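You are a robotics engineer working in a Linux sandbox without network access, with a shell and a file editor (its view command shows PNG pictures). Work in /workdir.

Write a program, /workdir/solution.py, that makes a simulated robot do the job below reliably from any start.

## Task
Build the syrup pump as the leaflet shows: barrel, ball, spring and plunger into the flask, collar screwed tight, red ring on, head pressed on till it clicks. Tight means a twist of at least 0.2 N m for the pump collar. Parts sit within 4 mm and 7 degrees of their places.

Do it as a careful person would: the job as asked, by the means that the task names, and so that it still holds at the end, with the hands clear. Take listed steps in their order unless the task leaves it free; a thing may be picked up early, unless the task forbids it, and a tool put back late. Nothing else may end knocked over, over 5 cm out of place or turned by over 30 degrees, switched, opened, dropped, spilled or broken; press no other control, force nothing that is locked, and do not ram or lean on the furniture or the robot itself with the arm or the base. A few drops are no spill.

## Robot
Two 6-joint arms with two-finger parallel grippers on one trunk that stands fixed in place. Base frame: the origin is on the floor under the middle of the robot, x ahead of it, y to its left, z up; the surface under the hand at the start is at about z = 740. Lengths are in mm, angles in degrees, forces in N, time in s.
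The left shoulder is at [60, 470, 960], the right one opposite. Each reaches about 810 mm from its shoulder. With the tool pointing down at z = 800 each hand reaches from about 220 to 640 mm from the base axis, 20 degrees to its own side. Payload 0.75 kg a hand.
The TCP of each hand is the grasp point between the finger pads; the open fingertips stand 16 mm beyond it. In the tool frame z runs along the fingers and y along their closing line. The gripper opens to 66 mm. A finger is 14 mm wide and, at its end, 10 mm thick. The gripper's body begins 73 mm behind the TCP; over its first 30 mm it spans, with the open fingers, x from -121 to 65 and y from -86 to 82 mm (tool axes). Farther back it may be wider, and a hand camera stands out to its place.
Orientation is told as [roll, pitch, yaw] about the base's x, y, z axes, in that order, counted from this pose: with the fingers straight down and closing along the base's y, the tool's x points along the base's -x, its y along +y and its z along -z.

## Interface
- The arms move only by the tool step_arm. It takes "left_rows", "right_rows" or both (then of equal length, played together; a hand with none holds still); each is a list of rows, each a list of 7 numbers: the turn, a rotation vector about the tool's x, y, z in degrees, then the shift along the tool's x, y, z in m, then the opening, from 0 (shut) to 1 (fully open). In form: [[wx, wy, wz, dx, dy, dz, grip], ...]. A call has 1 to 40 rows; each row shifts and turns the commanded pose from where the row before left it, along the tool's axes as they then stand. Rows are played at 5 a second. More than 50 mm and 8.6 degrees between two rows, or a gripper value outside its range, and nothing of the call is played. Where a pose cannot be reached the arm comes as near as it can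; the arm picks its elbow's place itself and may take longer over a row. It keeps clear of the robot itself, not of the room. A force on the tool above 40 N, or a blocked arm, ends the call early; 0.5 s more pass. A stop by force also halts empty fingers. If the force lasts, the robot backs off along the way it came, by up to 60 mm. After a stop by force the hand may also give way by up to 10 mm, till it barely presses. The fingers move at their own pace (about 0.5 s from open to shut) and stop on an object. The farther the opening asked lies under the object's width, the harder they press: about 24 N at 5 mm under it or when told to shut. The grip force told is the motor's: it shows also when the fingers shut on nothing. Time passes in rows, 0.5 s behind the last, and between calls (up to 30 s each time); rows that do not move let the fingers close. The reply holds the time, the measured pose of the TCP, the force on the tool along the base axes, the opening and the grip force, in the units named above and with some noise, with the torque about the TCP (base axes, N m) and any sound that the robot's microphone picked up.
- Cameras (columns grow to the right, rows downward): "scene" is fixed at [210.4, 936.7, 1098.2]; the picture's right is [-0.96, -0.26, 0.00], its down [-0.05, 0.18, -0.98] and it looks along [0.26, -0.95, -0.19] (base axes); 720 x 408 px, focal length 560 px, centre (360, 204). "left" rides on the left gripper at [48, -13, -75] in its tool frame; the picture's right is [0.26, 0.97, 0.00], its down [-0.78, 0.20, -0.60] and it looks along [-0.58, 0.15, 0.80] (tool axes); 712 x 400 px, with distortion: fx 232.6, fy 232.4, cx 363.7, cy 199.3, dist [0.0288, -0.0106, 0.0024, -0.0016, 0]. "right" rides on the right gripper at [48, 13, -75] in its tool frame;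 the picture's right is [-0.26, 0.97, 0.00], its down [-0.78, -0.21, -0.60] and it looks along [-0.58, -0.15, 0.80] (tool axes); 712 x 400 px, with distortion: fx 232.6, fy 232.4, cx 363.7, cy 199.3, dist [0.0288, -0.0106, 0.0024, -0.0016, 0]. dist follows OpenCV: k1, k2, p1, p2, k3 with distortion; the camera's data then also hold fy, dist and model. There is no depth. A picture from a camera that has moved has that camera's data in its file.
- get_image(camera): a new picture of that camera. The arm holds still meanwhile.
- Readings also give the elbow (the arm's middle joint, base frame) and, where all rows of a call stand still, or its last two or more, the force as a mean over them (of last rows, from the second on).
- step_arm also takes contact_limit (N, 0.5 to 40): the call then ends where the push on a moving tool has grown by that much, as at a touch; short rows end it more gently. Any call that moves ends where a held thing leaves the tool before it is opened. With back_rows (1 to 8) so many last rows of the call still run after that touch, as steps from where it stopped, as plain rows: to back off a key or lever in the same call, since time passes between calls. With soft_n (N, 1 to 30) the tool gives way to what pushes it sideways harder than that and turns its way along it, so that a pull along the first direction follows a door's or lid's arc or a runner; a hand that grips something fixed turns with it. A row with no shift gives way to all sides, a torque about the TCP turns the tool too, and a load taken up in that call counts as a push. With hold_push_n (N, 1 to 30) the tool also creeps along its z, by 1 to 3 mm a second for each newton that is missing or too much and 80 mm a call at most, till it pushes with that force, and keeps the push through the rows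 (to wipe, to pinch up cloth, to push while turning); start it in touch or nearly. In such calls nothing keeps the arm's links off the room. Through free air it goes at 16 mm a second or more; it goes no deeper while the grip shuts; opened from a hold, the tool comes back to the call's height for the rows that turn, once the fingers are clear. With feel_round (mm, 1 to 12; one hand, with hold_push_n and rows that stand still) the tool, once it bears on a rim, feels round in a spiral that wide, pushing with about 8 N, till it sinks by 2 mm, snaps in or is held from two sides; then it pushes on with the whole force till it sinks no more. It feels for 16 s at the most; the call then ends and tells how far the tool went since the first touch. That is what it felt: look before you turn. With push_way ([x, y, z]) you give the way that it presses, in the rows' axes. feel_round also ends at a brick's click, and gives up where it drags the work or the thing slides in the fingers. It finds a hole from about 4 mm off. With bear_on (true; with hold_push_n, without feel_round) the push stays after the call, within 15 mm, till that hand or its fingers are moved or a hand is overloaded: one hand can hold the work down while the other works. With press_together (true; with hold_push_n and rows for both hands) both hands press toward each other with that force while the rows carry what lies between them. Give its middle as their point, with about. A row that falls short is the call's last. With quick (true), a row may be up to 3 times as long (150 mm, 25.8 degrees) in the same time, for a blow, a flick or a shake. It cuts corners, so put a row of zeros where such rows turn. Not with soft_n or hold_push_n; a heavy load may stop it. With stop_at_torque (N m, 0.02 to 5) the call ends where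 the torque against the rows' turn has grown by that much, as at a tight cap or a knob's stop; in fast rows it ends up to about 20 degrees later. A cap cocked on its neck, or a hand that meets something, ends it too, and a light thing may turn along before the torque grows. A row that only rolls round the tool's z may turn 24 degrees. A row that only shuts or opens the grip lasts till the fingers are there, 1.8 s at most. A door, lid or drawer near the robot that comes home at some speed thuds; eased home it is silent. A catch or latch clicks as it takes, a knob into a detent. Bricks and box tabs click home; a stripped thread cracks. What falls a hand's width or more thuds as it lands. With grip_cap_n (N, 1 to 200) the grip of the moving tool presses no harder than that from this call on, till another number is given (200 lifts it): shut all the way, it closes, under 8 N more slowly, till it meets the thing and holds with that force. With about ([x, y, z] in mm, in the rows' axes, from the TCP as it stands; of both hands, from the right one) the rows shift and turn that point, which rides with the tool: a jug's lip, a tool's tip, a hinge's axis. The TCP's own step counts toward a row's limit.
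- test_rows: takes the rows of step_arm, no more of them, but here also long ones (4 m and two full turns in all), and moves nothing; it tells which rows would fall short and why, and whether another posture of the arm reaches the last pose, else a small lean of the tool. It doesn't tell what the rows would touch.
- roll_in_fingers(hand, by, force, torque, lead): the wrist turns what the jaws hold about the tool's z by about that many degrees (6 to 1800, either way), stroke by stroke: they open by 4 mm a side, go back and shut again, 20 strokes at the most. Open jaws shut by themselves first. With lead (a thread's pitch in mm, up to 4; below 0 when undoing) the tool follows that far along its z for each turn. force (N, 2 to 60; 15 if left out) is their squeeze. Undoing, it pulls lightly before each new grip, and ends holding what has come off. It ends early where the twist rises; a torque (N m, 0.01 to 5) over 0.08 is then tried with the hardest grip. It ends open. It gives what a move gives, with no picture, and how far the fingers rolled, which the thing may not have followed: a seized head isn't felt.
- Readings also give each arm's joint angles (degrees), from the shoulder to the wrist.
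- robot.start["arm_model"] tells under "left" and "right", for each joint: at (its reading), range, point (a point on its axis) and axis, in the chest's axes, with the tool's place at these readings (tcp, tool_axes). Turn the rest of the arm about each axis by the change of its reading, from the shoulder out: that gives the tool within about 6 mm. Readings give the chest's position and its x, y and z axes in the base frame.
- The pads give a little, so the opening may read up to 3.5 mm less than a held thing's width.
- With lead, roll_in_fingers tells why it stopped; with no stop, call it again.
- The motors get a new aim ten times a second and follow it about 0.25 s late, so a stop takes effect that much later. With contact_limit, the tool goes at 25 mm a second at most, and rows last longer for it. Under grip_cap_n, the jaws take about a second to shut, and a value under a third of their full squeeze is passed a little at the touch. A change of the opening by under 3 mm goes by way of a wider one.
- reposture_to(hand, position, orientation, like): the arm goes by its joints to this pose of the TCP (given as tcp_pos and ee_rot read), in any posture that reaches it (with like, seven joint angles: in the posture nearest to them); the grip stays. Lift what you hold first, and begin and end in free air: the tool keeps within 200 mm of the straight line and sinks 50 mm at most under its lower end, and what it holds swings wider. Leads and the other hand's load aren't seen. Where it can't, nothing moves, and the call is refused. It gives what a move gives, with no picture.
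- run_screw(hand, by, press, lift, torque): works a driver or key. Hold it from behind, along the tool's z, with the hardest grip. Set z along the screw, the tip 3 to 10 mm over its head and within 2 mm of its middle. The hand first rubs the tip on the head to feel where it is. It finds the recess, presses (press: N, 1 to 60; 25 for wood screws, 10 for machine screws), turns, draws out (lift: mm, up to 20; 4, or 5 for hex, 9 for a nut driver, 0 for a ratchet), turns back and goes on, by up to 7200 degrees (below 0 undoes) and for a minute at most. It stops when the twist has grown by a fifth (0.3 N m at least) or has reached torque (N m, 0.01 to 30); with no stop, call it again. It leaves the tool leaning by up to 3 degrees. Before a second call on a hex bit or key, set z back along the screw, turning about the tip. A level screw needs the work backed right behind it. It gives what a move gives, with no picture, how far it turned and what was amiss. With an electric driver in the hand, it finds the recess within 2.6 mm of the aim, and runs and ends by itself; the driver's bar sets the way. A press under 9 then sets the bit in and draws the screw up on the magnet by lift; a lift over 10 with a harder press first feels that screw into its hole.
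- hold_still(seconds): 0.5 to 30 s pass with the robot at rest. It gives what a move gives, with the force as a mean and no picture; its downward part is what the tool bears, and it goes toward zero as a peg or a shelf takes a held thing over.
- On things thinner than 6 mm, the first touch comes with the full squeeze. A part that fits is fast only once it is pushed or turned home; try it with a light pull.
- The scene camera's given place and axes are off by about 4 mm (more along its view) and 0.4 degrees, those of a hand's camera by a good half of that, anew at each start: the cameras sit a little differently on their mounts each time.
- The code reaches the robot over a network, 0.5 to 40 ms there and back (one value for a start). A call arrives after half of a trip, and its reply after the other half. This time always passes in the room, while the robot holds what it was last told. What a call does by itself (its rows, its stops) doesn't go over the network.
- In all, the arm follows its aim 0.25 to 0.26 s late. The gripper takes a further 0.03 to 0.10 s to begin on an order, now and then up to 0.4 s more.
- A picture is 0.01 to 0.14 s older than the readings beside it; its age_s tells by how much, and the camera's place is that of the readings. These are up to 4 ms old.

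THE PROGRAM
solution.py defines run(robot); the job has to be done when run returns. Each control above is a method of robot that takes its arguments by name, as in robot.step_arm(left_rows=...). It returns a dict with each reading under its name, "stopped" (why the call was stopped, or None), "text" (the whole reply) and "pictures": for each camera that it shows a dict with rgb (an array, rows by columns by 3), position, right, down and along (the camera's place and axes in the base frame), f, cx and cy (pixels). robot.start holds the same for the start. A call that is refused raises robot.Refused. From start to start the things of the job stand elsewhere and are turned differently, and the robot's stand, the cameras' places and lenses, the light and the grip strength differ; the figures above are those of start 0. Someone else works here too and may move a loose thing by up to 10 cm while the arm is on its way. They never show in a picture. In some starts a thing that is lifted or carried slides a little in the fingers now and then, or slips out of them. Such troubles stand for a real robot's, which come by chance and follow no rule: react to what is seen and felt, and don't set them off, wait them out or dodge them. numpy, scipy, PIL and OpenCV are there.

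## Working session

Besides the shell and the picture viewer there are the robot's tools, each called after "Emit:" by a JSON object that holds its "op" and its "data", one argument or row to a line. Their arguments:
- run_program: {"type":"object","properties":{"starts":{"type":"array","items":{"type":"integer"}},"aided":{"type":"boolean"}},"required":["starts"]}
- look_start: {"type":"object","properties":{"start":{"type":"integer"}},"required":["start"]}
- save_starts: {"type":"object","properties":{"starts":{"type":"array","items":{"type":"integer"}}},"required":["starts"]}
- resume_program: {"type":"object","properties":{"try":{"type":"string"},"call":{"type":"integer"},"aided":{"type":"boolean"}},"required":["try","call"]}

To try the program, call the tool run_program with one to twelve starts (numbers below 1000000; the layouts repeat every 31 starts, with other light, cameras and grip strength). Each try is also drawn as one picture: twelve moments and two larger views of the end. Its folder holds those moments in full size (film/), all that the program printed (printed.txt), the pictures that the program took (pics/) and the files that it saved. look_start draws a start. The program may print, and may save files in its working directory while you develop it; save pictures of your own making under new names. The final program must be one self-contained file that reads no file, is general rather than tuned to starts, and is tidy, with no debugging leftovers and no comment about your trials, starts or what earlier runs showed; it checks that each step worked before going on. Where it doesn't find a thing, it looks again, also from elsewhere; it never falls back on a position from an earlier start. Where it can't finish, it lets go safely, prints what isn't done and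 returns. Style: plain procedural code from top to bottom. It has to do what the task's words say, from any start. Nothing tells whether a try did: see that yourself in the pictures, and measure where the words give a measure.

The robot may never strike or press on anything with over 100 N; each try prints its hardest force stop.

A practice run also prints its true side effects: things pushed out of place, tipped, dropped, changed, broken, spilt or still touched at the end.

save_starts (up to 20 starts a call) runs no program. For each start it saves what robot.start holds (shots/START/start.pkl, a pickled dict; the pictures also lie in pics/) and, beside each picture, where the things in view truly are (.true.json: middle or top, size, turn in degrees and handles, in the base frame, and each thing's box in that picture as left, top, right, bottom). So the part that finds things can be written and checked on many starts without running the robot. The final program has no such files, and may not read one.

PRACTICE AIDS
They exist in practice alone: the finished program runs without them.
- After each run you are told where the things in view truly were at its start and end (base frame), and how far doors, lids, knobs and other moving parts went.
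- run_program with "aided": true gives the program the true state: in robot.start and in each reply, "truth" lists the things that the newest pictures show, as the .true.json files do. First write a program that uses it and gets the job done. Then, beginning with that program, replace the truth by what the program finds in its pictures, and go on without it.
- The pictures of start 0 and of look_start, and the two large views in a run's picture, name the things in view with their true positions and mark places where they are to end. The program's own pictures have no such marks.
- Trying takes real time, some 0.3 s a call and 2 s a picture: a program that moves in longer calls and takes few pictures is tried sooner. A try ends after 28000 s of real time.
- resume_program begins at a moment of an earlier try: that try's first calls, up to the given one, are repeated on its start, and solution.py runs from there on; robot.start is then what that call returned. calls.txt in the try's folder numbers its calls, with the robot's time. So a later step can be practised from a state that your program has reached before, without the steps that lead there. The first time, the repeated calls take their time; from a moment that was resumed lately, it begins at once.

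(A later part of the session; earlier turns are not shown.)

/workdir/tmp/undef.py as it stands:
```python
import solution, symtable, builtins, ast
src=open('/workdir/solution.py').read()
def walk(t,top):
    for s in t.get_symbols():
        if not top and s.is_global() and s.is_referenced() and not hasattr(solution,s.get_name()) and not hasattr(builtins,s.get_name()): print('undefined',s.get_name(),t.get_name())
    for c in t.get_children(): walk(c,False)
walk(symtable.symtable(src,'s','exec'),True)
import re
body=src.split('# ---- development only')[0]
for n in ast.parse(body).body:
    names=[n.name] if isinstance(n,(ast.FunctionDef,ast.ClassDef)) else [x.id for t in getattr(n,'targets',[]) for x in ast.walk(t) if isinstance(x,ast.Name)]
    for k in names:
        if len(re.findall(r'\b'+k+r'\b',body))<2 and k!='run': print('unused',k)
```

```bash
cd /workdir; cat src/30_calibrate.py src/40_outline.py src/50_room.py; python3 tmp/undef.py
```

```text
# ---------------------------------------------------------------- calibration

BOARD_HALF = np.array([160.0, 135.0])
USUAL_FLEX = np.array([0, 0.01, 0.08, 0, 0.05, 0])


def finger_outline(width):
    points, tangents = [], []
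    for side in (-1, 1):
        for a, b, shares in ((0, 2, np.linspace(0.08, 0.6, 10)), (1, 0, np.linspace(0.25, 0.75, 4)),
                             (3, 1, np.linspace(0.15, 0.95, 12))):
            edge = FINGER_EDGES[b] - FINGER_EDGES[a]
            points.append(on_finger(FINGER_EDGES[a] + shares[:, None] * edge, width, side))
            tangents.append(np.tile(-side * unit(edge) * [1, side, 1], (len(shares), 1)))
    return np.vstack(points), np.vstack(tangents)


def calibrate_mount(hand, views):
    """Finds how the camera sits on the hand from the outline of the open fingers."""
    arm = STATE[hand]
    greys = [blur(view["rgb"].mean(2), 0.6) for view in views]
    for reach in (16, 10, 6, 3, 2):
        marks = []
        for view, grey in zip(views, greys):
            points, tangents = finger_outline(view["width"])
            pixels, normals = normals_of(view, points, tangents, camera_in_tool(hand))
            light = np.percentile(grey[:120], 75)
            offsets, heights = step_along(np.minimum(grey, 0.5 * light) if reach > 3 else grey, pixels, normals, reach)
            good = heights > 0.1 * light
            marks.append((view, points[good], (pixels + normals * offsets[:, None])[good], normals[good]))

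        def misfit(mount):
            arm["mount"] = mount
            pose = camera_in_tool(hand)
            return np.concatenate([((project(view, points, pose) - seen) * normals).sum(1)
                                   for view, points, seen, normals in marks])

        arm["mount"] = solve(misfit, arm["mount"], [4, 4, 4, 0.35, 0.35, 0.35], max(0.4, reach / 6), 2)[0]


def board_colour(view):
    """True where the picture has the blue-grey of the parts board."""
    white = blur(whitened(view), 1.2) + 0.02
    tint = np.log(white[..., 2] / white[..., 0])
    return (tint > 0.065) & (tint < 0.3) & (white[..., 1] > 0.3) & (white[..., 1] < 0.95) & (free_of_fingers(view) > 0)


def board_rim(view):
    """Pixels at which the board meets the lighter table, with their outward normals."""
    mask = cv2.morphologyEx(board_colour(view).astype(np.uint8), cv2.MORPH_OPEN, np.ones((5, 5)))
    contours = [c[:, 0].astype(float) for c in cv2.findContours(mask, cv2.RETR_EXTERNAL, cv2.CHAIN_APPROX_NONE)[0]
                if cv2.contourArea(c) > 800]
    if not contours:
        return np.zeros((0, 2)), np.zeros((0, 2))
    pixels = np.vstack([c[::5] for c in contours])
    along = unit(np.vstack([(np.roll(c, -7, 0) - np.roll(c, 7, 0))[::5] for c in contours]))
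    normals = np.column_stack([-along[:, 1], along[:, 0]])
    red = blur(whitened(view)[..., 0], 0.7)
    offsets, heights = step_along(red, pixels, normals, 4)
    pixels = pixels + normals * offsets[:, None]
    good = (heights > 0.08) & (sample(red, pixels + 4 * normals) > 1.12 * sample(red, pixels - 4 * normals))
    for way in (-5, 5):
        good &= sample(free_of_fingers(view), pixels + way * normals) > 0.99
    return pixels[good], normals[good]


def rough_board(views):
    xs, ys = np.arange(180, 760, 4.0), np.arange(-460, 240, 4.0)
    grid = np.stack(np.meshgrid(xs, ys, [BOARD_Z], indexing="ij"), -1)[:, :, 0]
    votes = sum(2 * sample(board_colour(view).astype(np.float32), project(view, grid))
                - sample(free_of_fingers(view), project(view, grid)) for view in views)
    fit = ndimage.uniform_filter(np.clip(votes / 2, -1, 1), (BOARD_HALF / 2).astype(int), mode="constant", cval=-1)
    i, j = np.unravel_index(fit.argmax(), fit.shape)
    return np.array([xs[i], ys[j], 0.0]) if fit.max() > 0.2 else None


def rim_misfit(pose, directions, nudged):
    """How far, in pixels, the seen rim lies off the nearest side of the board."""
    board = STATE["board"]
    axes = about_z(board[2])[:2, :2]
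    eye = (pose[0][:2] - board[:2]) @ axes
    rows = np.arange(len(directions))
    spots = (on_plane(pose, directions, BOARD_Z)[:, :2] - board[:2]) @ axes
    outward = (on_plane(pose, nudged, BOARD_Z)[:, :2] - board[:2]) @ axes - spots
    axis = (abs(abs(spots) - BOARD_HALF)).argmin(1)
    side = np.sign(spots[rows, axis])
    facing = side * eye[axis] > BOARD_HALF[axis]
    deeper = (pose[0][2] - TABLE_Z) / (pose[0][2] - BOARD_Z)
    place = eye[axis] + (spots[rows, axis] - eye[axis]) * np.where(facing, deeper, 1)
    return (side * place - BOARD_HALF[axis]) / np.maximum(side * outward[rows, axis], 0.5)


def calibrate_joints(views):
    """Finds the joints' errors and the board's place that make all views of its rim agree. Returns whether they do."""
    for view in views:
        view["pose"] = camera_pose(view["hand"], view["q"])
    board = rough_board(views)
    if board is None:
        return False
    rims = [(view, rays(view, pixels), rays(view, pixels + normals))
            for view in views for pixels, normals in [board_rim(view)] if len(pixels)]
    spread = np.r_[np.tile([1, 0.7, 0.7, 2.5, 1.5, 2.5, 0.05, 0.1, 0.1, 0.1, 0.5], 2), 100, 100, 10]

    def misfit(x):
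        for hand, part in zip(HANDS, (x[:10], x[11:21])):
            STATE[hand]["offsets"], STATE[hand]["flex"] = part[:6], np.r_[0, part[6:], 0] + USUAL_FLEX
        STATE["board"] = board + x[22:]
        return np.concatenate([rim_misfit(camera_pose(view["hand"], view["q"]), seen, nudged)
                               + x[10 if view["hand"] == "left" else 21] for view, seen, nudged in rims])

    x = np.zeros(len(spread))
    for scale in (12, 4, 1.2, 0.5):
        x, errors, _ = solve(misfit, x, spread, scale, 3, max(scale, 1.5))
    for view in views:
        view["pose"] = camera_pose(view["hand"], view["q"])
    return np.median(abs(errors)) < 1.5


# ---------------------------------------------------------------- fitting outlines to pictures

def hidden_by(solid, points, eye):
    """Whether the solid stands between each point and the eye."""
    profile, (place, axes) = solid
    points, eye = (points - place) @ axes, (eye - place) @ axes
    way = unit(eye - points)
    flat = (way[:, :2] ** 2).sum(1) + 1e-9
    middle = -(points[:, :2] * way[:, :2]).sum(1) / flat
    half = np.sqrt(np.maximum(middle ** 2 - ((points[:, :2] ** 2).sum(1) - profile[:, 0].max() ** 2) / flat, 0))
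    ends = np.sort(([profile[:, 1].min(), profile[:, 1].max()] - points[:, 2:]) / (way[:, 2:] + 1e-9), 1)
    first = np.maximum(np.maximum(middle - half, ends[:, 0]), 0)
    last = np.minimum(np.minimum(middle + half, ends[:, 1]), np.linalg.norm(eye - points, axis=1))
    hidden = last > first
    if not hidden.any():
        return hidden
    steps = first[hidden, None] + (last - first)[hidden, None] * np.linspace(0.02, 0.98, 25)
    spots = points[hidden, None] + way[hidden, None] * steps[..., None]
    hidden[hidden] = inside_profile(profile, np.hypot(spots[..., 0], spots[..., 1]), spots[..., 2]).any(1)
    return hidden


def solid_edges(solid, eye, spacing):
    """Points, tangents and outward directions on those rims and contours of a solid that face the eye."""
    profile, pose = solid
    eye = (eye - pose[0]) @ pose[1]
    steps = np.roll(profile, -1, 0) - profile
    along = unit(steps)
    normals = along[:, ::-1] * [1, -1]
    far = np.hypot(*eye[:2]) + 1e-6
    level = (normals * (profile - [0, eye[2]])).sum(1)
    rows = []
    for k, (r, z) in enumerate(profile):
        if r > 0.01:
            count = int(2 * np.pi * r / spacing) + 6
            angles = (np.arange(count) + 0.5) * 2 * np.pi / count
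            before, after = (normals[j, 0] * far * np.cos(angles) > level[j] for j in (k - 1, k))
            convex = normals[k - 1] @ along[k] < 0
            sharp = along[k - 1] @ along[k] < 0.8
            lift = unit(normals[k - 1] + normals[k])
            rows += [(r, z, a, *lift, 0, 0, 1) for a in angles[((before ^ after) & convex) | (before & after & sharp)]]
        if abs(level[k]) < normals[k, 0] * far:
            count = int(np.linalg.norm(steps[k]) / spacing + 0.7)
            angle = np.arccos(level[k] / (normals[k, 0] * far))
            rows += [(*(profile[k] + (j + 0.5) / count * steps[k]), side * angle, *normals[k], *along[k], 0)
                     for j in range(count) for side in (-1, 1)]
    r, z, angle, lift_r, lift_z, along_r, along_z, round_about = np.array(rows).reshape(-1, 8).T[..., None]
    angle = angle + np.arctan2(eye[1], eye[0])
    out = np.hstack([np.cos(angle), np.sin(angle), 0 * angle])
    return (carry(pose, r * out + z * UP), (along_r * out + along_z * UP + round_about * np.cross(UP, out)) @ pose[1].T,
            (lift_r * out + lift_z * UP) @ pose[1].T)


def edges_seen(view, solids, blockers=(), spacing=2.5, anywhere=False):
    """Points and tangents on the edges that this view shows of the solids; spacing is in pixels.

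    With anywhere, edges outside the picture or behind the fingers are kept.
    """
    eye = view["pose"][0]
    step = spacing * max(np.linalg.norm(eye - solids[0][1][0]), 80) / view["lens"]["f"]
    points, tangents, lifts = (np.vstack(part) for part in zip(*[solid_edges(solid, eye, step) for solid in solids]))
    seen = (sample(free_of_fingers(view), project(view, points)) > 0.99) | anywhere
    for solid in [*solids, *blockers]:
        seen[seen] = ~hidden_by(solid, (points + 0.15 * lifts)[seen], eye)
    return points[seen], tangents[seen]


def edge_picture(view):
    """The picture on a scale on which steps in dark and in light places count alike."""
    if "edges" not in view:
        view["edges"] = packed(blur(np.sqrt(np.minimum(whitened(view), 9) + 0.02), 0.6))
    return view["edges"]


def fit_pose(views, solids_at, spread, reaches=(5, 3, 2, 1.5), start=None, blockers=(), looseness=0.3):
    """Moves solids till their edges lie on those in the pictures.

    solids_at(x) gives the solids for unknowns x, which are expected at zero give or take their spread.
    Each camera may be off its place by about looseness. Returns x, the share of edges met and x's covariance.
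    """
    size = len(spread)
    spread = np.r_[spread, [looseness] * 3 * len(views)]
    x = np.r_[np.zeros(size) if start is None else start, np.zeros(3 * len(views))]
    for reach in reaches:
        marks, wanted, solids = [], 0, solids_at(x[:size])
        for k, view in enumerate(views):
            pose = moved(view["pose"], x[size + 3 * k:][:3])
            points, tangents = edges_seen(view, solids, blockers)
            wanted += len(points)
            if len(points):
                pixels, normals = normals_of(view, points, tangents, pose)
                offsets, heights = step_along(edge_picture(view), pixels, normals, reach)
                owners = np.argmin([abs(distance_to(solid, points)) for solid in solids], 0)
                for j, (_, frame) in enumerate(solids):
                    good = (heights > 0.02) & (owners == j)
                    marks.append((k, j, (points[good] - frame[0]) @ frame[1],
                                  (pixels + normals * offsets[:, None])[good], normals[good]))
        if wanted < 10:
            return x[:size], 0.0, np.diag(spread[:size] ** 2)

        def misfit(x):
            solids = solids_at(x[:size])
            return np.concatenate([((project(views[k], carry(solids[j][1], local) - x[size + 3 * k:][:3]) - seen)
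                                    * normals).sum(1) for k, j, local, seen, normals in marks])

        x, errors, covariance = solve(misfit, x, spread, reach / 4, 1, max(reach / 2, 1))
    return x[:size], (abs(errors) < 0.7).sum() / wanted, covariance[:size, :size]


def nudged(pose, x, pivot):
    """The pose shifted by x[:3] and turned by x[3:6] about the point of its axis at the height pivot."""
    axes = turn(x[3:6]) @ pose[1]
    return pose[0] + x[:3] + pivot * (pose[1] - axes)[:, 2], axes


def slopes_of(view):
    return [cv2.Sobel(edge_picture(view), cv2.CV_32F, *order, scale=1 / (8 * PACKING)) for order in ((1, 0), (0, 1))]


def edge_field(view, sigma, pixels):
    """At each pixel the direction of its edge (as a doubled angle, shorter if faint) and whether it can be seen."""
    step = int(sigma)
    if sigma not in view:
        across, down = slopes_of(view)
        field = np.dstack([(across * across - down * down).mean(2), (2 * across * down).mean(2)])
        slope = np.sqrt(np.linalg.norm(field, axis=2, keepdims=True))
        free = free_of_fingers(view)[..., None]
        view[sigma] = packed(blur(np.dstack([free * field / (slope * (slope + 0.015) + 1e-9), free]), sigma)[::step, ::step])
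    return sample(view[sigma], pixels / step)


def agreement(views, edges_of, shifts, sigma):
    """For each shift, how well the pictures bear out the edges that edges_of(view) gives: 0 not at all, 1 fully."""
    votes, count = np.zeros(len(shifts)), 20.0
    for view in views:
        points, tangents = edges_of(view)
        if len(points):
            x, y = normals_of(view, points, tangents)[1].T
            field = edge_field(view, sigma, project(view, points + shifts[:, None]))
            votes, count = votes + field[..., 0] @ (x * x - y * y) + field[..., 1] @ (2 * x * y), count + field[..., 2].sum(1)
    return votes / count


def shifts_within(reach, step):
    """A grid of shifts; reach is how far it goes along each axis."""
    lines = [step * np.arange(-int(limit / step), int(limit / step) + 1) for limit in reach]
    return np.stack(np.meshgrid(*lines, indexing="ij"), -1).reshape(-1, 3)


def coil_edges(pose, count):
    """Points and tangents that run round the spring as its coils do."""
    angles, heights = 2.4 * np.arange(count), np.linspace(1, 29, count)
    outward = np.column_stack([np.cos(angles), np.sin(angles), 0 * angles])
    return carry(pose, 7 * outward + np.outer(heights, UP)), np.cross(UP, outward) @ pose[1].T


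def best_shift(views, solids, shifts, sigma, blockers=(), toll=0.0):
    """The agreement at the shift of the solids that the pictures bear out best, less a toll a mm, and that shift."""
    def edges_of(view):
        points, tangents = edges_seen(view, solids, blockers, 2 * sigma, True)
        if solids[0][0] is SHAPES["spring"][0][0]:
            return [np.vstack(pair) for pair in zip((points, tangents), coil_edges(solids[0][1], len(points)))]
        return points, tangents

    scores = agreement(views, edges_of, shifts, sigma) - toll * np.linalg.norm(shifts, axis=1)
    return scores.max(), shifts[scores.argmax()]


# ---------------------------------------------------------------- keeping clear of things

HOLDERS = ((105, 5, 13, 8), (105, -75, 8, 45), (20, 40, 4.5, 11), (-100, 5, 4.5, 11), (-100, -75, 6.5, 12))
LEAFLET_HALF_WIDTH, LEAFLET_DEPTH, LEAFLET_HEIGHT = 210.0, 198.0, 267.0
LEAFLET_SLOPE = np.array([0.5, 0.0, 0.866])
STAND_FRONT, STAND_TOP = 190.0, 850.0


def box_points(low, high, spacing):
    lines = [np.linspace(a, b, int((b - a) / spacing) + 2) for a, b in zip(low, high)]
    grid = np.stack(np.meshgrid(*lines), -1).reshape(-1, 3)
    return grid[((grid == low) | (grid == high)).any(1)]


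def finger_points():
    points = []
    for z in (17, 13, 8, 2, -5, -13, -22, -31, -40, -50, -62, -73):
        low = np.interp(z, [-60, 17], [-29, -1.5])
        high = np.interp(z, [-73, -58, -43, -38, 17], [20, 28, 28, 20, 9])
        inner, outer = np.interp(z, [-60, 17], [7, 0]), np.interp(z, [-40, 17], [27.5, 4])
        points += [(x, y, z) for x in np.linspace(low, high, 3 if z > 0 else 4) for y in (inner, outer)]
    return np.array(points)


FINGER_POINTS = finger_points()
BODY_POINTS = np.vstack([box_points((-29, -80, -106), (24, 80, -74), 18), box_points((-116, -30, -130), (-70, 30, -92), 20),
                         box_points((-28, -28, -215), (28, 28, -120), 28)])
CAMERA_POINTS = box_points((42, -23, -93), (63, -4, -73), 11)


def board_pose():
    return np.r_[STATE["board"][:2], BOARD_Z], about_z(STATE["board"][2])


def past_board_edge(points):
    place, axes = board_pose()
    return (abs(((points - place) @ axes)[..., :2]) - BOARD_HALF).max(-1)


def sure_corner():
    """The table's own edges aren't known, but it reaches at least as far to the front and right as the board."""
    return carry(board_pose(), np.c_[BOARD_HALF * [[-1, -1], [-1, 1], [1, -1]], np.zeros(3)]).min(0)


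def overhang(points):
    """How far the points may lie beyond the table's edge."""
    return (sure_corner() - points)[..., :2].max(-1)


def floor_under(points):
    return np.where(past_board_edge(points) < 0, BOARD_Z, TABLE_Z)


def holders():
    return [rod(*carry(board_pose(), [(x, y, 0), (x, y, height)]), radius) for x, y, radius, height in HOLDERS]


def standing_solids(but=()):
    return holders() + [solid for name, pose in STATE["things"].items() if name not in but
                        for solid in solids_of(name, pose)]


def leaflet_distance(points):
    if STATE["leaflet"] is None:
        return np.full(len(points), 100.0)
    place, axes = STATE["leaflet"]
    x, y, z = ((points - place) @ axes).T
    front = z * LEAFLET_SLOPE[0] - x * LEAFLET_SLOPE[2]
    return np.max([front, abs(y) - LEAFLET_HALF_WIDTH, z - LEAFLET_HEIGHT, x - LEAFLET_DEPTH], 0)


def floor_distance(points):
    return np.minimum(points[:, 2] - TABLE_Z, np.maximum(points[:, 2] - BOARD_Z, past_board_edge(points)))


def gap_to(solids, points, radii=0.0, enough=30.0):
    """The least distance from balls round these points to the solids, as far as it is under enough."""
    radii = np.broadcast_to(radii, len(points))
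    for solid in solids:
        profile, (place, axes) = solid
        middle = profile[:, 1].max() / 2
        near = np.linalg.norm(points - place - middle * axes[:, 2], axis=1) - radii \
            < np.hypot(profile[:, 0].max(), middle) + enough
        if near.any():
            enough = min(enough, (distance_to(solid, points[near]) - radii[near]).min())
    return enough


def hand_points(hand, width):
    """Balls that cover the hand, the fingers' first, in the tool's axes, with their radii."""
    fingers = np.vstack([on_finger(FINGER_POINTS, width, side) for side in (-1, 1)])
    body = np.vstack([BODY_POINTS, CAMERA_POINTS * [1, SIDE[hand], 1]])
    return np.vstack([fingers, body]), np.repeat([0.0, 3.0], [len(fingers), len(body)])


def arm_points(hand, q, width):
    """Balls that cover the hand and the forearm, with their radii."""
    elbow, wrist, axes, _ = links(hand, q + joint_error(hand, q))
    points, radii = hand_points(hand, width)
    points = carry((wrist + WRIST_TO_TCP * axes[:, 2], axes), points)
    return np.vstack([points, np.linspace(wrist, elbow, 9)]), np.r_[radii, np.full(9, 40.0)]


def arm_gaps(hand, q, width, solids, load=None):
    """How far the arm, with the points of its load, is from the things, and how far from the table."""
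    points, radii = arm_points(hand, q, width)
    if load is not None:
        points, radii = np.vstack([points, carry(true_pose(hand, q), load)]), np.r_[radii, np.zeros(len(load))]
    stand = np.maximum(points[:, 0] - STAND_FRONT, points[:, 2] - STAND_TOP)
    room = (np.minimum(leaflet_distance(points) - np.where(radii > 0, 8, 2), stand) - radii).min()
    return gap_to(solids, points, radii, min(room, 30.0)), (floor_distance(points) - radii).min()
```

```bash
cd /workdir; cat src/55_travel.py src/60_grasp.py
```

```text
# ---------------------------------------------------------------- getting about

PARK = np.array([18.0, -12.0, 112.0, 0.0, 81.0, 18.0])
REST = np.array([0.0, -18.0, 106.0, 0.0, 92.0, 0.0])


def reachable(hand, pose, margin=0.0):
    """The readings for this pose, or None where the arm can't take it."""
    q = joints_for(hand, *pose)
    return q if joint_margin(q) > margin else None


def posture_cost(q):
    """Low for readings that are far from the joints' limits."""
    return max(14 - joint_margin(q), 0) / 6 + abs(q[3]) / 150 + abs(q[5]) / 150


def load_of(hand):
    """Points, in the tool's axes, on what the hand holds."""
    arm = STATE[hand]
    return surface_points(solids_of(arm["holds"], arm["in_hand"]), 12) if arm["holds"] else None


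def is_clear(hand, path, width, solids, load=None, things=6.0, table=4.0):
    for q in path:
        if joint_margin(q) < -3:
            return False
        to_things, to_table = arm_gaps(hand, q, width, solids, load)
        if to_things < things or to_table < table:
            return False
    return True


def plan_way(hand, start, goal, width, solids, load):
    """The stops of a move by the joints that keeps clear of everything, or None."""
    def leg(a, b, wide):
        path = joint_path(hand, a, b, 14)
        places = np.array([forward(hand, q)[0] for q in path])
        margins = np.min([0.3 * np.linalg.norm(places - place, axis=1) + gap for place, gap in ends], 0)
        return all(is_clear(hand, [q], width, solids, load, margin, margin)
                   for q, margin in zip(path, np.minimum(margins, wide)))

    def lifted(q, wide):
        place, axes = forward(hand, q)
        stops = [q + k * np.array([0, -1, bend, 0, 0, 0]) for bend in (0, 0.7, -0.7) for k in (3, 7, 13, 22, 34)]
        stops += [inverse(hand, place + length * way, axes) for length in (35, 80) for way in (UP, -axes[:, 2])]
        return [q] + [stop for stop in stops if leg(q, stop, wide)]

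    ends = [(forward(hand, q)[0], min(*arm_gaps(hand, q, width, solids, load), 12) - 4) for q in (start, goal)]
    for wide in (22, 9) if ends[1][1] > -3 else ():
        if leg(start, goal, wide):
            return [goal]
        outs, backs = lifted(start, wide), lifted(goal, wide)
        for i, j in sorted(np.ndindex(len(outs), len(backs)),
                           key=lambda pair: abs(outs[pair[0]] - start).sum() + abs(backs[pair[1]] - goal).sum()):
            if leg(outs[i], backs[j], wide):
                return [outs[i]] * (i > 0) + [backs[j]] + [goal] * (j > 0)
    return None


def travel(hand, goal):
    """Takes the arm through free air to these readings."""
    arm = STATE[hand]
    if arm["rows"] > 70:
        renew_command(hand)
    stops = plan_way(hand, arm["q"], goal, arm["width"], standing_solids(), load_of(hand))
    if stops is None:
        raise Trouble(f"the {hand} arm finds no clear way")
    legs = zip([arm["q"]] + stops, stops)
    stopped = follow(hand, [q for a, b in legs for q in joint_path(hand, a, b, 25 if arm["holds"] else 35)])
    if not stopped and abs(arm["q"] - goal).max() > 4.5:
        lose_command(hand)
        stopped = "it fell short"
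    if stopped:
        raise Trouble(f"the {hand} arm was stopped on its way: {stopped}")


def park(hand):
    if abs(STATE[hand]["q"] - PARK).max() > 3:
        travel(hand, PARK)


def way_out(hand, tool, width, solids, load=None):
    """The straight shift that best takes the hand from this pose into free air, after the room it has on the way."""
    level = unit(np.cross(UP, tool[1][:, 1]))
    ways = [UP, -tool[1][:, 2]] + [unit(rise * UP + side * level) for rise in (2, 0.8, 0.2) for side in (-1, 1)]
    found = []
    for rank, way in enumerate(ways):
        room = 4.0
        for length in range(7, 100, 7):
            q = reachable(hand, moved(tool, length * way), -1)
            if q is None:
                break
            gap = min(arm_gaps(hand, q, width, solids, load))
            room = min(room, gap)
            if length > 30 and gap > 12:
                found.append((room - 0.05 * rank, length * way))
                break
        if found and found[-1][0] > 3.5:
            break
    return best_of(found)[0] if found else (-1.0, 15 * UP)


def back_off(hand):
    """Takes the hand straight out from among the things."""
    arm, tool = STATE[hand], tool_pose(hand)
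    solids, load = standing_solids(), load_of(hand)
    if min(arm_gaps(hand, arm["q"], arm["width"], solids, load)) < 12:
        move_straight(hand, moved(tool, way_out(hand, tool, arm["width"], solids, load)[1]), 5)


def reach_in(hand, tool, width):
    """Brings the open fingers straight in to this pose."""
    arm = STATE[hand]
    shift = way_out(hand, tool, width, standing_solids())[1]
    if arm["grip"] > width:
        set_grip(hand, width)
    travel(hand, joints_for(hand, *moved(tool, shift)))
    if arm["grip"] < width:
        set_grip(hand, width)
    move_straight(hand, moved(tool, 9 * unit(shift)), 5)
    if settle(hand, moved(tool, 9 * unit(shift)), level=1.5, height=4, tries=4)[2] > -6:
        move_straight(hand, tool, 2)
        miss = settle(hand, tool, level=1.5, height=1.8)
        tips = floor_distance(carry(tool_pose(hand), hand_points(hand, width)[0])).min()
        if np.hypot(*miss[:2]) < 3.5 and abs(miss[2]) < (6.5 if tips < 5 else 4.5):
            return
    raise Trouble(f"something is in the way of the {hand} hand")


def two_looks(hand, tool, solids, blockers):
    """Two views of the solids from near this pose of the tool, as full and as far apart as can be."""
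    arm, blank = STATE[hand], blank_view(hand)
    middle = np.mean([carry(pose, (0, 0, profile[:, 1].max())) for profile, pose in solids], 0)
    stands = []
    for shift in np.vstack([radius * circle(12) + lift * UP for radius, lift in ((38, 0), (34, 24), (16, 10), (45, 60))]):
        q = reachable(hand, moved(tool, shift), 1)
        if q is not None and is_clear(hand, [q], arm["width"], standing_solids(), load_of(hand), 8, 8):
            view = dict(blank, pose=camera_pose(hand, q))
            stands.append((len(edges_seen(view, solids, blockers)[0]), q, view["pose"][0] - middle))
    if not stands:
        raise Trouble(f"the {hand} hand has no room to look")
    most = best_of(stands)[0][0] + 1
    pairs = [((min(a[0], b[0]) + 0.3 * (a[0] + b[0])) / most + angle_between(a[2], b[2]) / 35, a[1], b[1])
             for a in stands for b in stands]
    views = []
    for q in sorted(best_of(pairs)[0][1:], key=lambda q: -forward(hand, q)[0][2]):
        travel(hand, q)
        views.append(look(hand))
    return views


def look_from(hand, eye, target):
    """A view of the target with the camera at eye, or None if the arm can't get there."""
    arm, blank = STATE[hand], blank_view(hand)
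    camera, options = blank["pose"][0], []
    for angle in range(0, 360, 15):
        for tilt in (-35, -20, 0, 20, 40):
            axes = about_z(angle) @ about_y(180 - tilt)
            way = unit(target - eye) @ axes
            aside = angle_between(way, (0, 0, 55) - camera)
            q = reachable(hand, (eye - axes @ camera, axes), 2) if aside < 22 else None
            cone = carry((camera + 200 * way, frame_on(way)), 22 * circle(6))
            if q is not None and sample(blank["free"], project(blank, cone)).min() > 0.99:
                options.append((aside / 10 + posture_cost(q) + abs(q - arm["q"]).max() / 100, q))
    for _, q in cheapest_first(options):
        if is_clear(hand, [q], arm["width"], standing_solids(), load_of(hand), 12, 12) \
                and plan_way(hand, arm["q"], q, arm["width"], standing_solids(), load_of(hand)):
            travel(hand, q)
            return look(hand)
    return None


# ---------------------------------------------------------------- choosing grips

# Where on its axis a part may be pinched: the height, its width there and what speaks against it.
PINCHES = {"barrel": ((108, 23.5, 0), (122, 23.5, 0.5), (88, 23.5, 1), (48, 8, 3), (25, 8, 5), (9, 8, 8)),
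           "ball": ((6, 12, 0),), "spring": ((22, 15.2, 0), (8, 15.2, 0.3), (15, 15.2, 1.5)),
           "plunger": ((60, 10, 0), (42, 10, 2)), "collar": ((10, 43, 0),), "ring": ((6.5, 22, 0),),
           "head": ((22, 32, 0), (5, 22, 2))}
PAD = np.array([3.0, 0.0, 9.0])

# Heights of a part's lower end over the flask's foot: where it belongs, where it first meets the pump,
# and the span in which it may be let go.
SEAT = {"barrel": 15, "ball": 86, "spring": 99, "plunger": 129, "collar": 136, "ring": 156.3, "head": 190}
ENTRY = {"barrel": 150, "ball": 153, "spring": 153, "plunger": 153, "collar": 203.3, "ring": 203.3, "head": 203.3}
LET_GO = {"barrel": (25, 71), "ball": (151, 161), "spring": (135, 145), "plunger": (131, 141), "collar": (143, 145),
          "ring": (159, 189), "head": (194, 198)}
UNFASTENED = {"collar": 8, "head": 6}

# The ways to set a part down: which of its own directions points down, and what speaks against it.
SET_DOWN = {"barrel": [((1, 0, -0.065), 0)], "ball": [((0, 0, -1), 0)], "spring": [((0, 0, -1), 0), ((1, 0, 0), 10)],
            "plunger": [((0, 0, -1), 0), ((1, 0, 0.055), 5)], "collar": [((0, 0, -1), 0), ((1, 0, 0), 7)],
            "ring": [((0, 0, -1), 0), ((1, 0, 0), 7)],
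            "head": [((0, 0, -1), 0), ((0.2, 0.96, -0.2), 6), ((0.2, -0.96, -0.2), 6), ((0, 1, 0.12), 9), ((0, -1, 0.12), 9),
                     ((-0.7, 0.7, -0.25), 12), ((-0.7, -0.7, -0.25), 12), ((0, 0, 1), 25)]}
BOTH_REACH = np.array([345.0, 20.0, 0.0])


def resting(name, down, angle):
    """The part's pose with its middle over the origin, lying on a floor at height zero."""
    axes = about_z(angle) @ frame_on(-np.array(down, float)).T
    place = -HEIGHT[name] / 2 * axes[:, 2]
    return np.r_[place[:2], -(SURFACE[name] @ axes[2]).min()], axes


def on_pump(height, angle=0.0):
    return STATE["things"]["flask"][0] + height * UP, about_z(angle)


def pump_solids(but=()):
    """The flask and what shows of the parts already on it."""
    return [solid for name in ["flask"] + STATE["built"] if name in STATE["things"] and name not in but
            for solid in solids_of(name, STATE["things"][name])]


def unchecked_solids():
    """The part that has been let go on the pump and is still to be looked at."""
    return [solid for name in STATE["unchecked"] for solid in solids_of(name, STATE["things"][name])]


def in_front_of(name):
    """What may hide a part; of the pump, also the dark inside of the barrel."""
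    bore = [rod(on_pump(90)[0], on_pump(151)[0], 9)] if "barrel" in STATE["built"] else []
    return standing_solids(but=(name,)) + bore


def tool_for(pose, in_hand):
    """The tool's pose that gives the held part this pose."""
    axes = pose[1] @ in_hand[1].T
    return pose[0] - axes @ in_hand[0], axes


def lean_of(in_hand):
    """The angle from the fingers to the held part's axis: 0 as when taken from straight above,
    more than 0 with the camera on the upper side."""
    axis = in_hand[1][:, 2]
    return np.degrees(np.arctan2(axis[0], -axis[2]))


def lean_cost(name, lean):
    """What speaks against this lean: the hand's camera can't tell how deep in the fingers a crosswise spring sits."""
    return (name != "barrel") * abs(lean) / 25 + (name == "spring") * max(abs(lean - 15) - 38, 0) / 4


def ways_held(name, in_hand):
    """The poses in the hand that come to the same for this part; a round part's x points away from the hand."""
    if name == "head":
        return [in_hand]
    ways, axis = [], in_hand[1][:, 2]
    if name == "ball":
        uprights = [about_y(-lean) @ -UP for lean in (0, -12, 12, -24, 24)]
    else:
        uprights = [axis, -axis] if name in ("spring", "ring") else [axis]
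    for z in uprights:
        x = unit(np.cross([0, 1, 0], z))
        x = x if x[2] >= 0 else -x
        ways.append((middle_of(name, in_hand) - HEIGHT[name] / 2 * z, np.column_stack([x, np.cross(z, x), z])))
    return ways


def let_go_height(name, in_hand, width):
    """How low the part can be brought before the fingers come too near the pump; None if that is too high."""
    points, radii = (np.concatenate(part) for part in zip(*[hand_points("left", width + more) for more in (0, 12)]))
    for height in np.arange(LET_GO[name][0], LET_GO[name][1] + 1, 2):
        if gap_to(pump_solids(), carry(tool_for(on_pump(height), in_hand), points), radii, 3) > 1.8:
            return height
    return None


def way_onto_pump(name, in_hand, width, margin):
    """How the left hand best brings the part on: (cost, pose in the hand, heading, height to let go), or None."""
    options = []
    for way in ways_held(name, in_hand):
        height = let_go_height(name, way, width) if -52 < lean_of(way) < 125 else None
        for angle in range(0, 360, 15) if height else ():
            path = [reachable("left", tool_for(on_pump(z, angle), way), margin) for z in (height, ENTRY[name] + 16)]
            if path[0] is not None and path[1] is not None and abs(path[0] - path[1]).max() < 60:
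                options.append((max(map(posture_cost, path)) + lean_cost(name, lean_of(way)), way, angle, height, path))
    others = standing_solids(but=["flask", name] + STATE["built"])
    for *plan, path in cheapest_first(options)[:20]:
        if is_clear("left", path, width + 12, others, None, 2 + margin, 2 + margin) \
                and is_clear("left", path, width + 12, pump_solids(), None, 1, 1):
            return plan
    return None


def ways_down(name, in_hand):
    """The ways to set the held part down, each as (cost, pose in the hand, which of its directions points down)."""
    ways = []
    for way in ways_held(name, in_hand):
        for down, cost in SET_DOWN[name]:
            tool = tool_for(resting(name, down, 0), way)
            tilt, points = angle_between(tool[1][:, 2], -UP), carry(tool, hand_points("left", 40)[0])
            if tilt < 56 and points[:, 2].min() > -4 and points[2 * len(FINGER_POINTS):, 2].min() > 5:
                ways.append((cost + tilt / 15 + 6 * abs(tool[1][2, 1]), way, down))
    return ways


def grip_options(hand, name, pose, pinch):
    """Tool poses within reach that would pinch the part across its axis, each after its cost."""
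    height, width, against = pinch
    axis, centre = pose[1][:, 2], carry(pose, (0, 0, height))
    level = unit(np.cross(UP, axis) + 1e-6 * heading(bearing(centre - shoulder(hand)) + 90))
    tips = np.vstack([on_finger(FINGER_POINTS[:18], width + 9, side) for side in (-1, 1)])
    options = []
    for around in range(0, 360, 10 if abs(axis[2]) > 0.5 else 4):
        across = turn(around * axis) @ level
        if abs(across[2]) > 0.65:
            continue
        down = unit(across[2] * across - UP)
        for tilt in range(-60, 61, 5):
            along = turn(tilt * across) @ down
            axes = np.column_stack([np.cross(across, along), across, along])
            place = centre - axes @ PAD
            short = max(1.5 - floor_distance(carry((place, axes), tips)).min(), 0) / -along[2]
            q = reachable(hand, (place - short * along, axes)) if short < 4.6 + width / 9 else None
            if q is not None:
                cost = against + abs(tilt) / 12 + 8 * abs(across[2]) + short / 3 + posture_cost(q)
                options.append((cost, (place - short * along, axes)))
    return options


def grip_gap(hand, name, pose, tool, width, opening):
    """The room that a grip, and the way straight in to it, leave to other things; 0 if it can't be done."""
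    others, own = standing_solids(but=(name,)), solids_of(name, pose)

    def room(stops):
        least = np.inf
        for shift, apart in stops:
            q = reachable(hand, moved(tool, shift), -1)
            if q is None:
                return 0
            to_things, to_table = arm_gaps(hand, q, apart, others)
            points, radii = arm_points(hand, q, apart)
            least = min(least, to_things, 2 * (floor_distance(points) - radii)[2 * len(FINGER_POINTS):].min(),
                        past_board_edge(points[points[:, 2] < BOARD_Z + 1]).min(initial=30))
            if least < 1.5 or to_table < 1 or gap_to(own, points, radii, 4) < min((apart - width) / 2 - 1, 2):
                return 0
        return least

    at_part = room([(0, opening), (0, width)])
    return at_part and min(at_part, max(room([(length * way, opening) for length in (12, 24, 40)])
                                        for way in (UP, -tool[1][:, 2])))


def cost_onward(hand, name, in_hand, width, detour):
    """What it still takes to get a part held like this onto the pump; detour is the cost of setting it down first."""
    plan = way_onto_pump(name, in_hand, width, 5) if hand == "left" else None
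    return plan[0] if plan else detour + min([way[0] for way in ways_down(name, in_hand)], default=np.inf)


def choose_grip(name, pose, detour, like=None):
    """The best grip on the part, or None. With like, an earlier choice, one near to that is preferred."""
    options = []
    for hand in HANDS if detour < np.inf else ("left",):
        for pinch in PINCHES[name]:
            for cost, tool in grip_options(hand, name, pose, pinch):
                if like:
                    cost += 2 * (hand != like["hand"]) + min(np.linalg.norm(turn_of(tool[1].T @ like["tool"][1])) / 12, 2)
                options.append((cost + (detour if hand == "right" else 0), cost, hand, tool, pinch))
    best, onward = {"cost": np.inf}, {}
    for least, cost, hand, tool, (height, width, _) in cheapest_first(options):
        if least >= best["cost"]:
            break
        in_hand = relative(tool, pose)
        key = hand, height, round(lean_of(in_hand) / 5), round(in_hand[1][1, 0] * 4) * (name == "head")
        if key not in onward:
            onward[key] = cost_onward(hand, name, in_hand, width, detour)
        for opening, narrow in ((width + 9, 2), (min(width + 16, FULL_OPEN), 0)):
            gap = grip_gap(hand, name, pose, tool, width, opening) if cost + onward[key] < best["cost"] else 0
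            if not gap:
                break
            total = cost + onward[key] + narrow + max(14 - gap, 0) / 2.5 + 2 * max(4 - gap, 0)
            if total < best["cost"]:
                best = {"cost": total, "hand": hand, "tool": tool, "pinch": (height, width), "opening": opening, "gap": gap}
    return best if best["cost"] < np.inf else None


def along_with(name):
    """The names of the things that move when this one does."""
    names = ["flask"] + STATE["built"] + STATE["unchecked"] if name == "flask" else [name]
    return [name for name in names if name in STATE["things"]]


def shift_thing(name, shift):
    for other in along_with(name):
        STATE["things"][other] = moved(STATE["things"][other], shift)


def push_from(name, shift):
    """The hand and the tool's pose from which shut fingertips can best give the thing this shift, or None."""
    things, way, options = STATE["things"], unit(shift), []
    own = [solid for other in along_with(name) for solid in solids_of(other, things[other])]
    centre = carry(things[name], (0, 0, PINCHES[name][0][0] if name in PINCHES else 0))
    leans = [(0, 0)] + [(tilt, aside) for tilt in (14, 28, 42, 56) for aside in (0, 40, -40, 75, -75, 110, -110)]
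    for hand, (tilt, aside), angle in [(hand, lean, angle) for hand in HANDS for lean in leans for angle in range(0, 360, 30)]:
        axes = about_z(bearing(centre - shoulder(hand)) + aside) @ about_y(180 - tilt) @ about_z(angle)
        points = hand_points(hand, 0)[0] @ axes.T
        place = np.r_[centre[:2], floor_under(centre) + (15 if name == "flask" else 3)] - points[points[:, 2].argmin()]
        q = reachable(hand, (place, axes))
        if q is not None:
            options.append((tilt / 15 + posture_cost(q) + 2 * abs(way @ axes[:, 1]), hand, place, axes, points))
    for _, hand, place, axes, points in cheapest_first(options):
        tips = points[:, 2] < points[:, 2].min() + 20
        while gap_to(own, place + points[tips]) < 7:
            place = place - 3 * way
        path = [reachable(hand, (place + share * (shift + 7 * way), axes)) for share in (0, 0.33, 0.67, 1)]
        if gap_to(own, place + points) > 6.9 and all(q is not None for q in path) \
                and is_clear(hand, path, 0, standing_solids(but=along_with(name)), None, 3, 2) \
                and way_out(hand, (place, axes), 0, standing_solids())[0] > 2:
            return hand, (place, axes)
    return None


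def choose_shove(name, detour):
    """How to free a part that can't be gripped: what to shove, its shift, the hand and the tool's first pose."""
    for shoved, length in ((name, 30), (name, 55), ("flask", 30), ("flask", 45), (name, 80)):
        points, options = carry(STATE["things"][shoved], SURFACE[shoved][::10]), []
        for shift in length * circle(12):
            swept = np.vstack([points + share * shift for share in (0.33, 0.67, 1)])
            free = min(gap_to(standing_solids(but=along_with(shoved)), swept), leaflet_distance(swept).min(),
                       floor_distance(swept).min() + 2) > 0
            push = free and overhang(swept).max() < max(overhang(points).max(), -10) and push_from(shoved, shift)
            shift_thing(shoved, shift)
            grip = push and choose_grip(name, STATE["things"][name], detour)
            shift_thing(shoved, -shift)
            if grip:
                options.append((grip["cost"], shoved, shift, *push))
        if options:
            return cheapest_first(options)[0][1:]
    raise Trouble(f"there is no way to get at the {name}")


def free_spots():
    """Places on the table and the board with room round them, each after its cost."""
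    spots = shifts_within((105, 180, 0), 15) + [max(sure_corner()[0], 240) + 135, BOTH_REACH[1], 0]
    spots[:, 2] = floor_under(spots)
    room = np.min([distance_to(solid, spots + 5 * UP) for solid in standing_solids()], 0)
    costs = np.linalg.norm((spots - BOTH_REACH)[:, :2], axis=1) / 50 + np.maximum(75 - room, 0) / 12
    return cheapest_first([(cost, spot) for cost, spot in zip(costs, spots) if abs(past_board_edge(spot)) > 18])


def choose_place(hand):
    """Where the hand best sets its part down for the left hand to take: (the part's pose, its pose in the hand)."""
    arm = STATE[hand]
    name, width, spots, options = arm["holds"], arm["pinch"][1], free_spots()[:180], []
    for cost, way, down in ways_down(name, arm["in_hand"]):
        for angle in range(0, 360, 20):
            rest = resting(name, down, angle)
            for more, spot in spots:
                q = reachable(hand, tool_for(moved(rest, spot), way), 2)
                if q is not None:
                    options.append((cost + more + posture_cost(q), moved(rest, spot), way, down))
    found = []
    for cost, pose, way, down in cheapest_first(options):
        if found and cost + 3 > cheapest_first(found)[0][0]:
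            break
        tried = [other for _, other, _, side in found if side == down]
        if len(tried) > 8 or any(np.linalg.norm(pose[0] - other[0]) < 40 and np.trace(pose[1].T @ other[1]) > 2 for other in tried):
            continue
        points, tool = carry(pose, SURFACE[name][::20]), tool_for(pose, way)
        edge = past_board_edge(points)
        if (edge.max() < -5 or edge.min() > 12) and overhang(points).max() < -8 and gap_to(standing_solids(), points) > 20 \
                and grip_gap(hand, name, moved(pose, 5 * UP), moved(tool, 5 * UP), width, width + 12) > 6:
            grip = choose_grip(name, pose, np.inf)
            found.append((cost + (grip["cost"] if grip else 30), pose, way, down))
    if not found:
        raise Trouble(f"there is no place to set the {name} down")
    return cheapest_first(found)[0][1:3]
```

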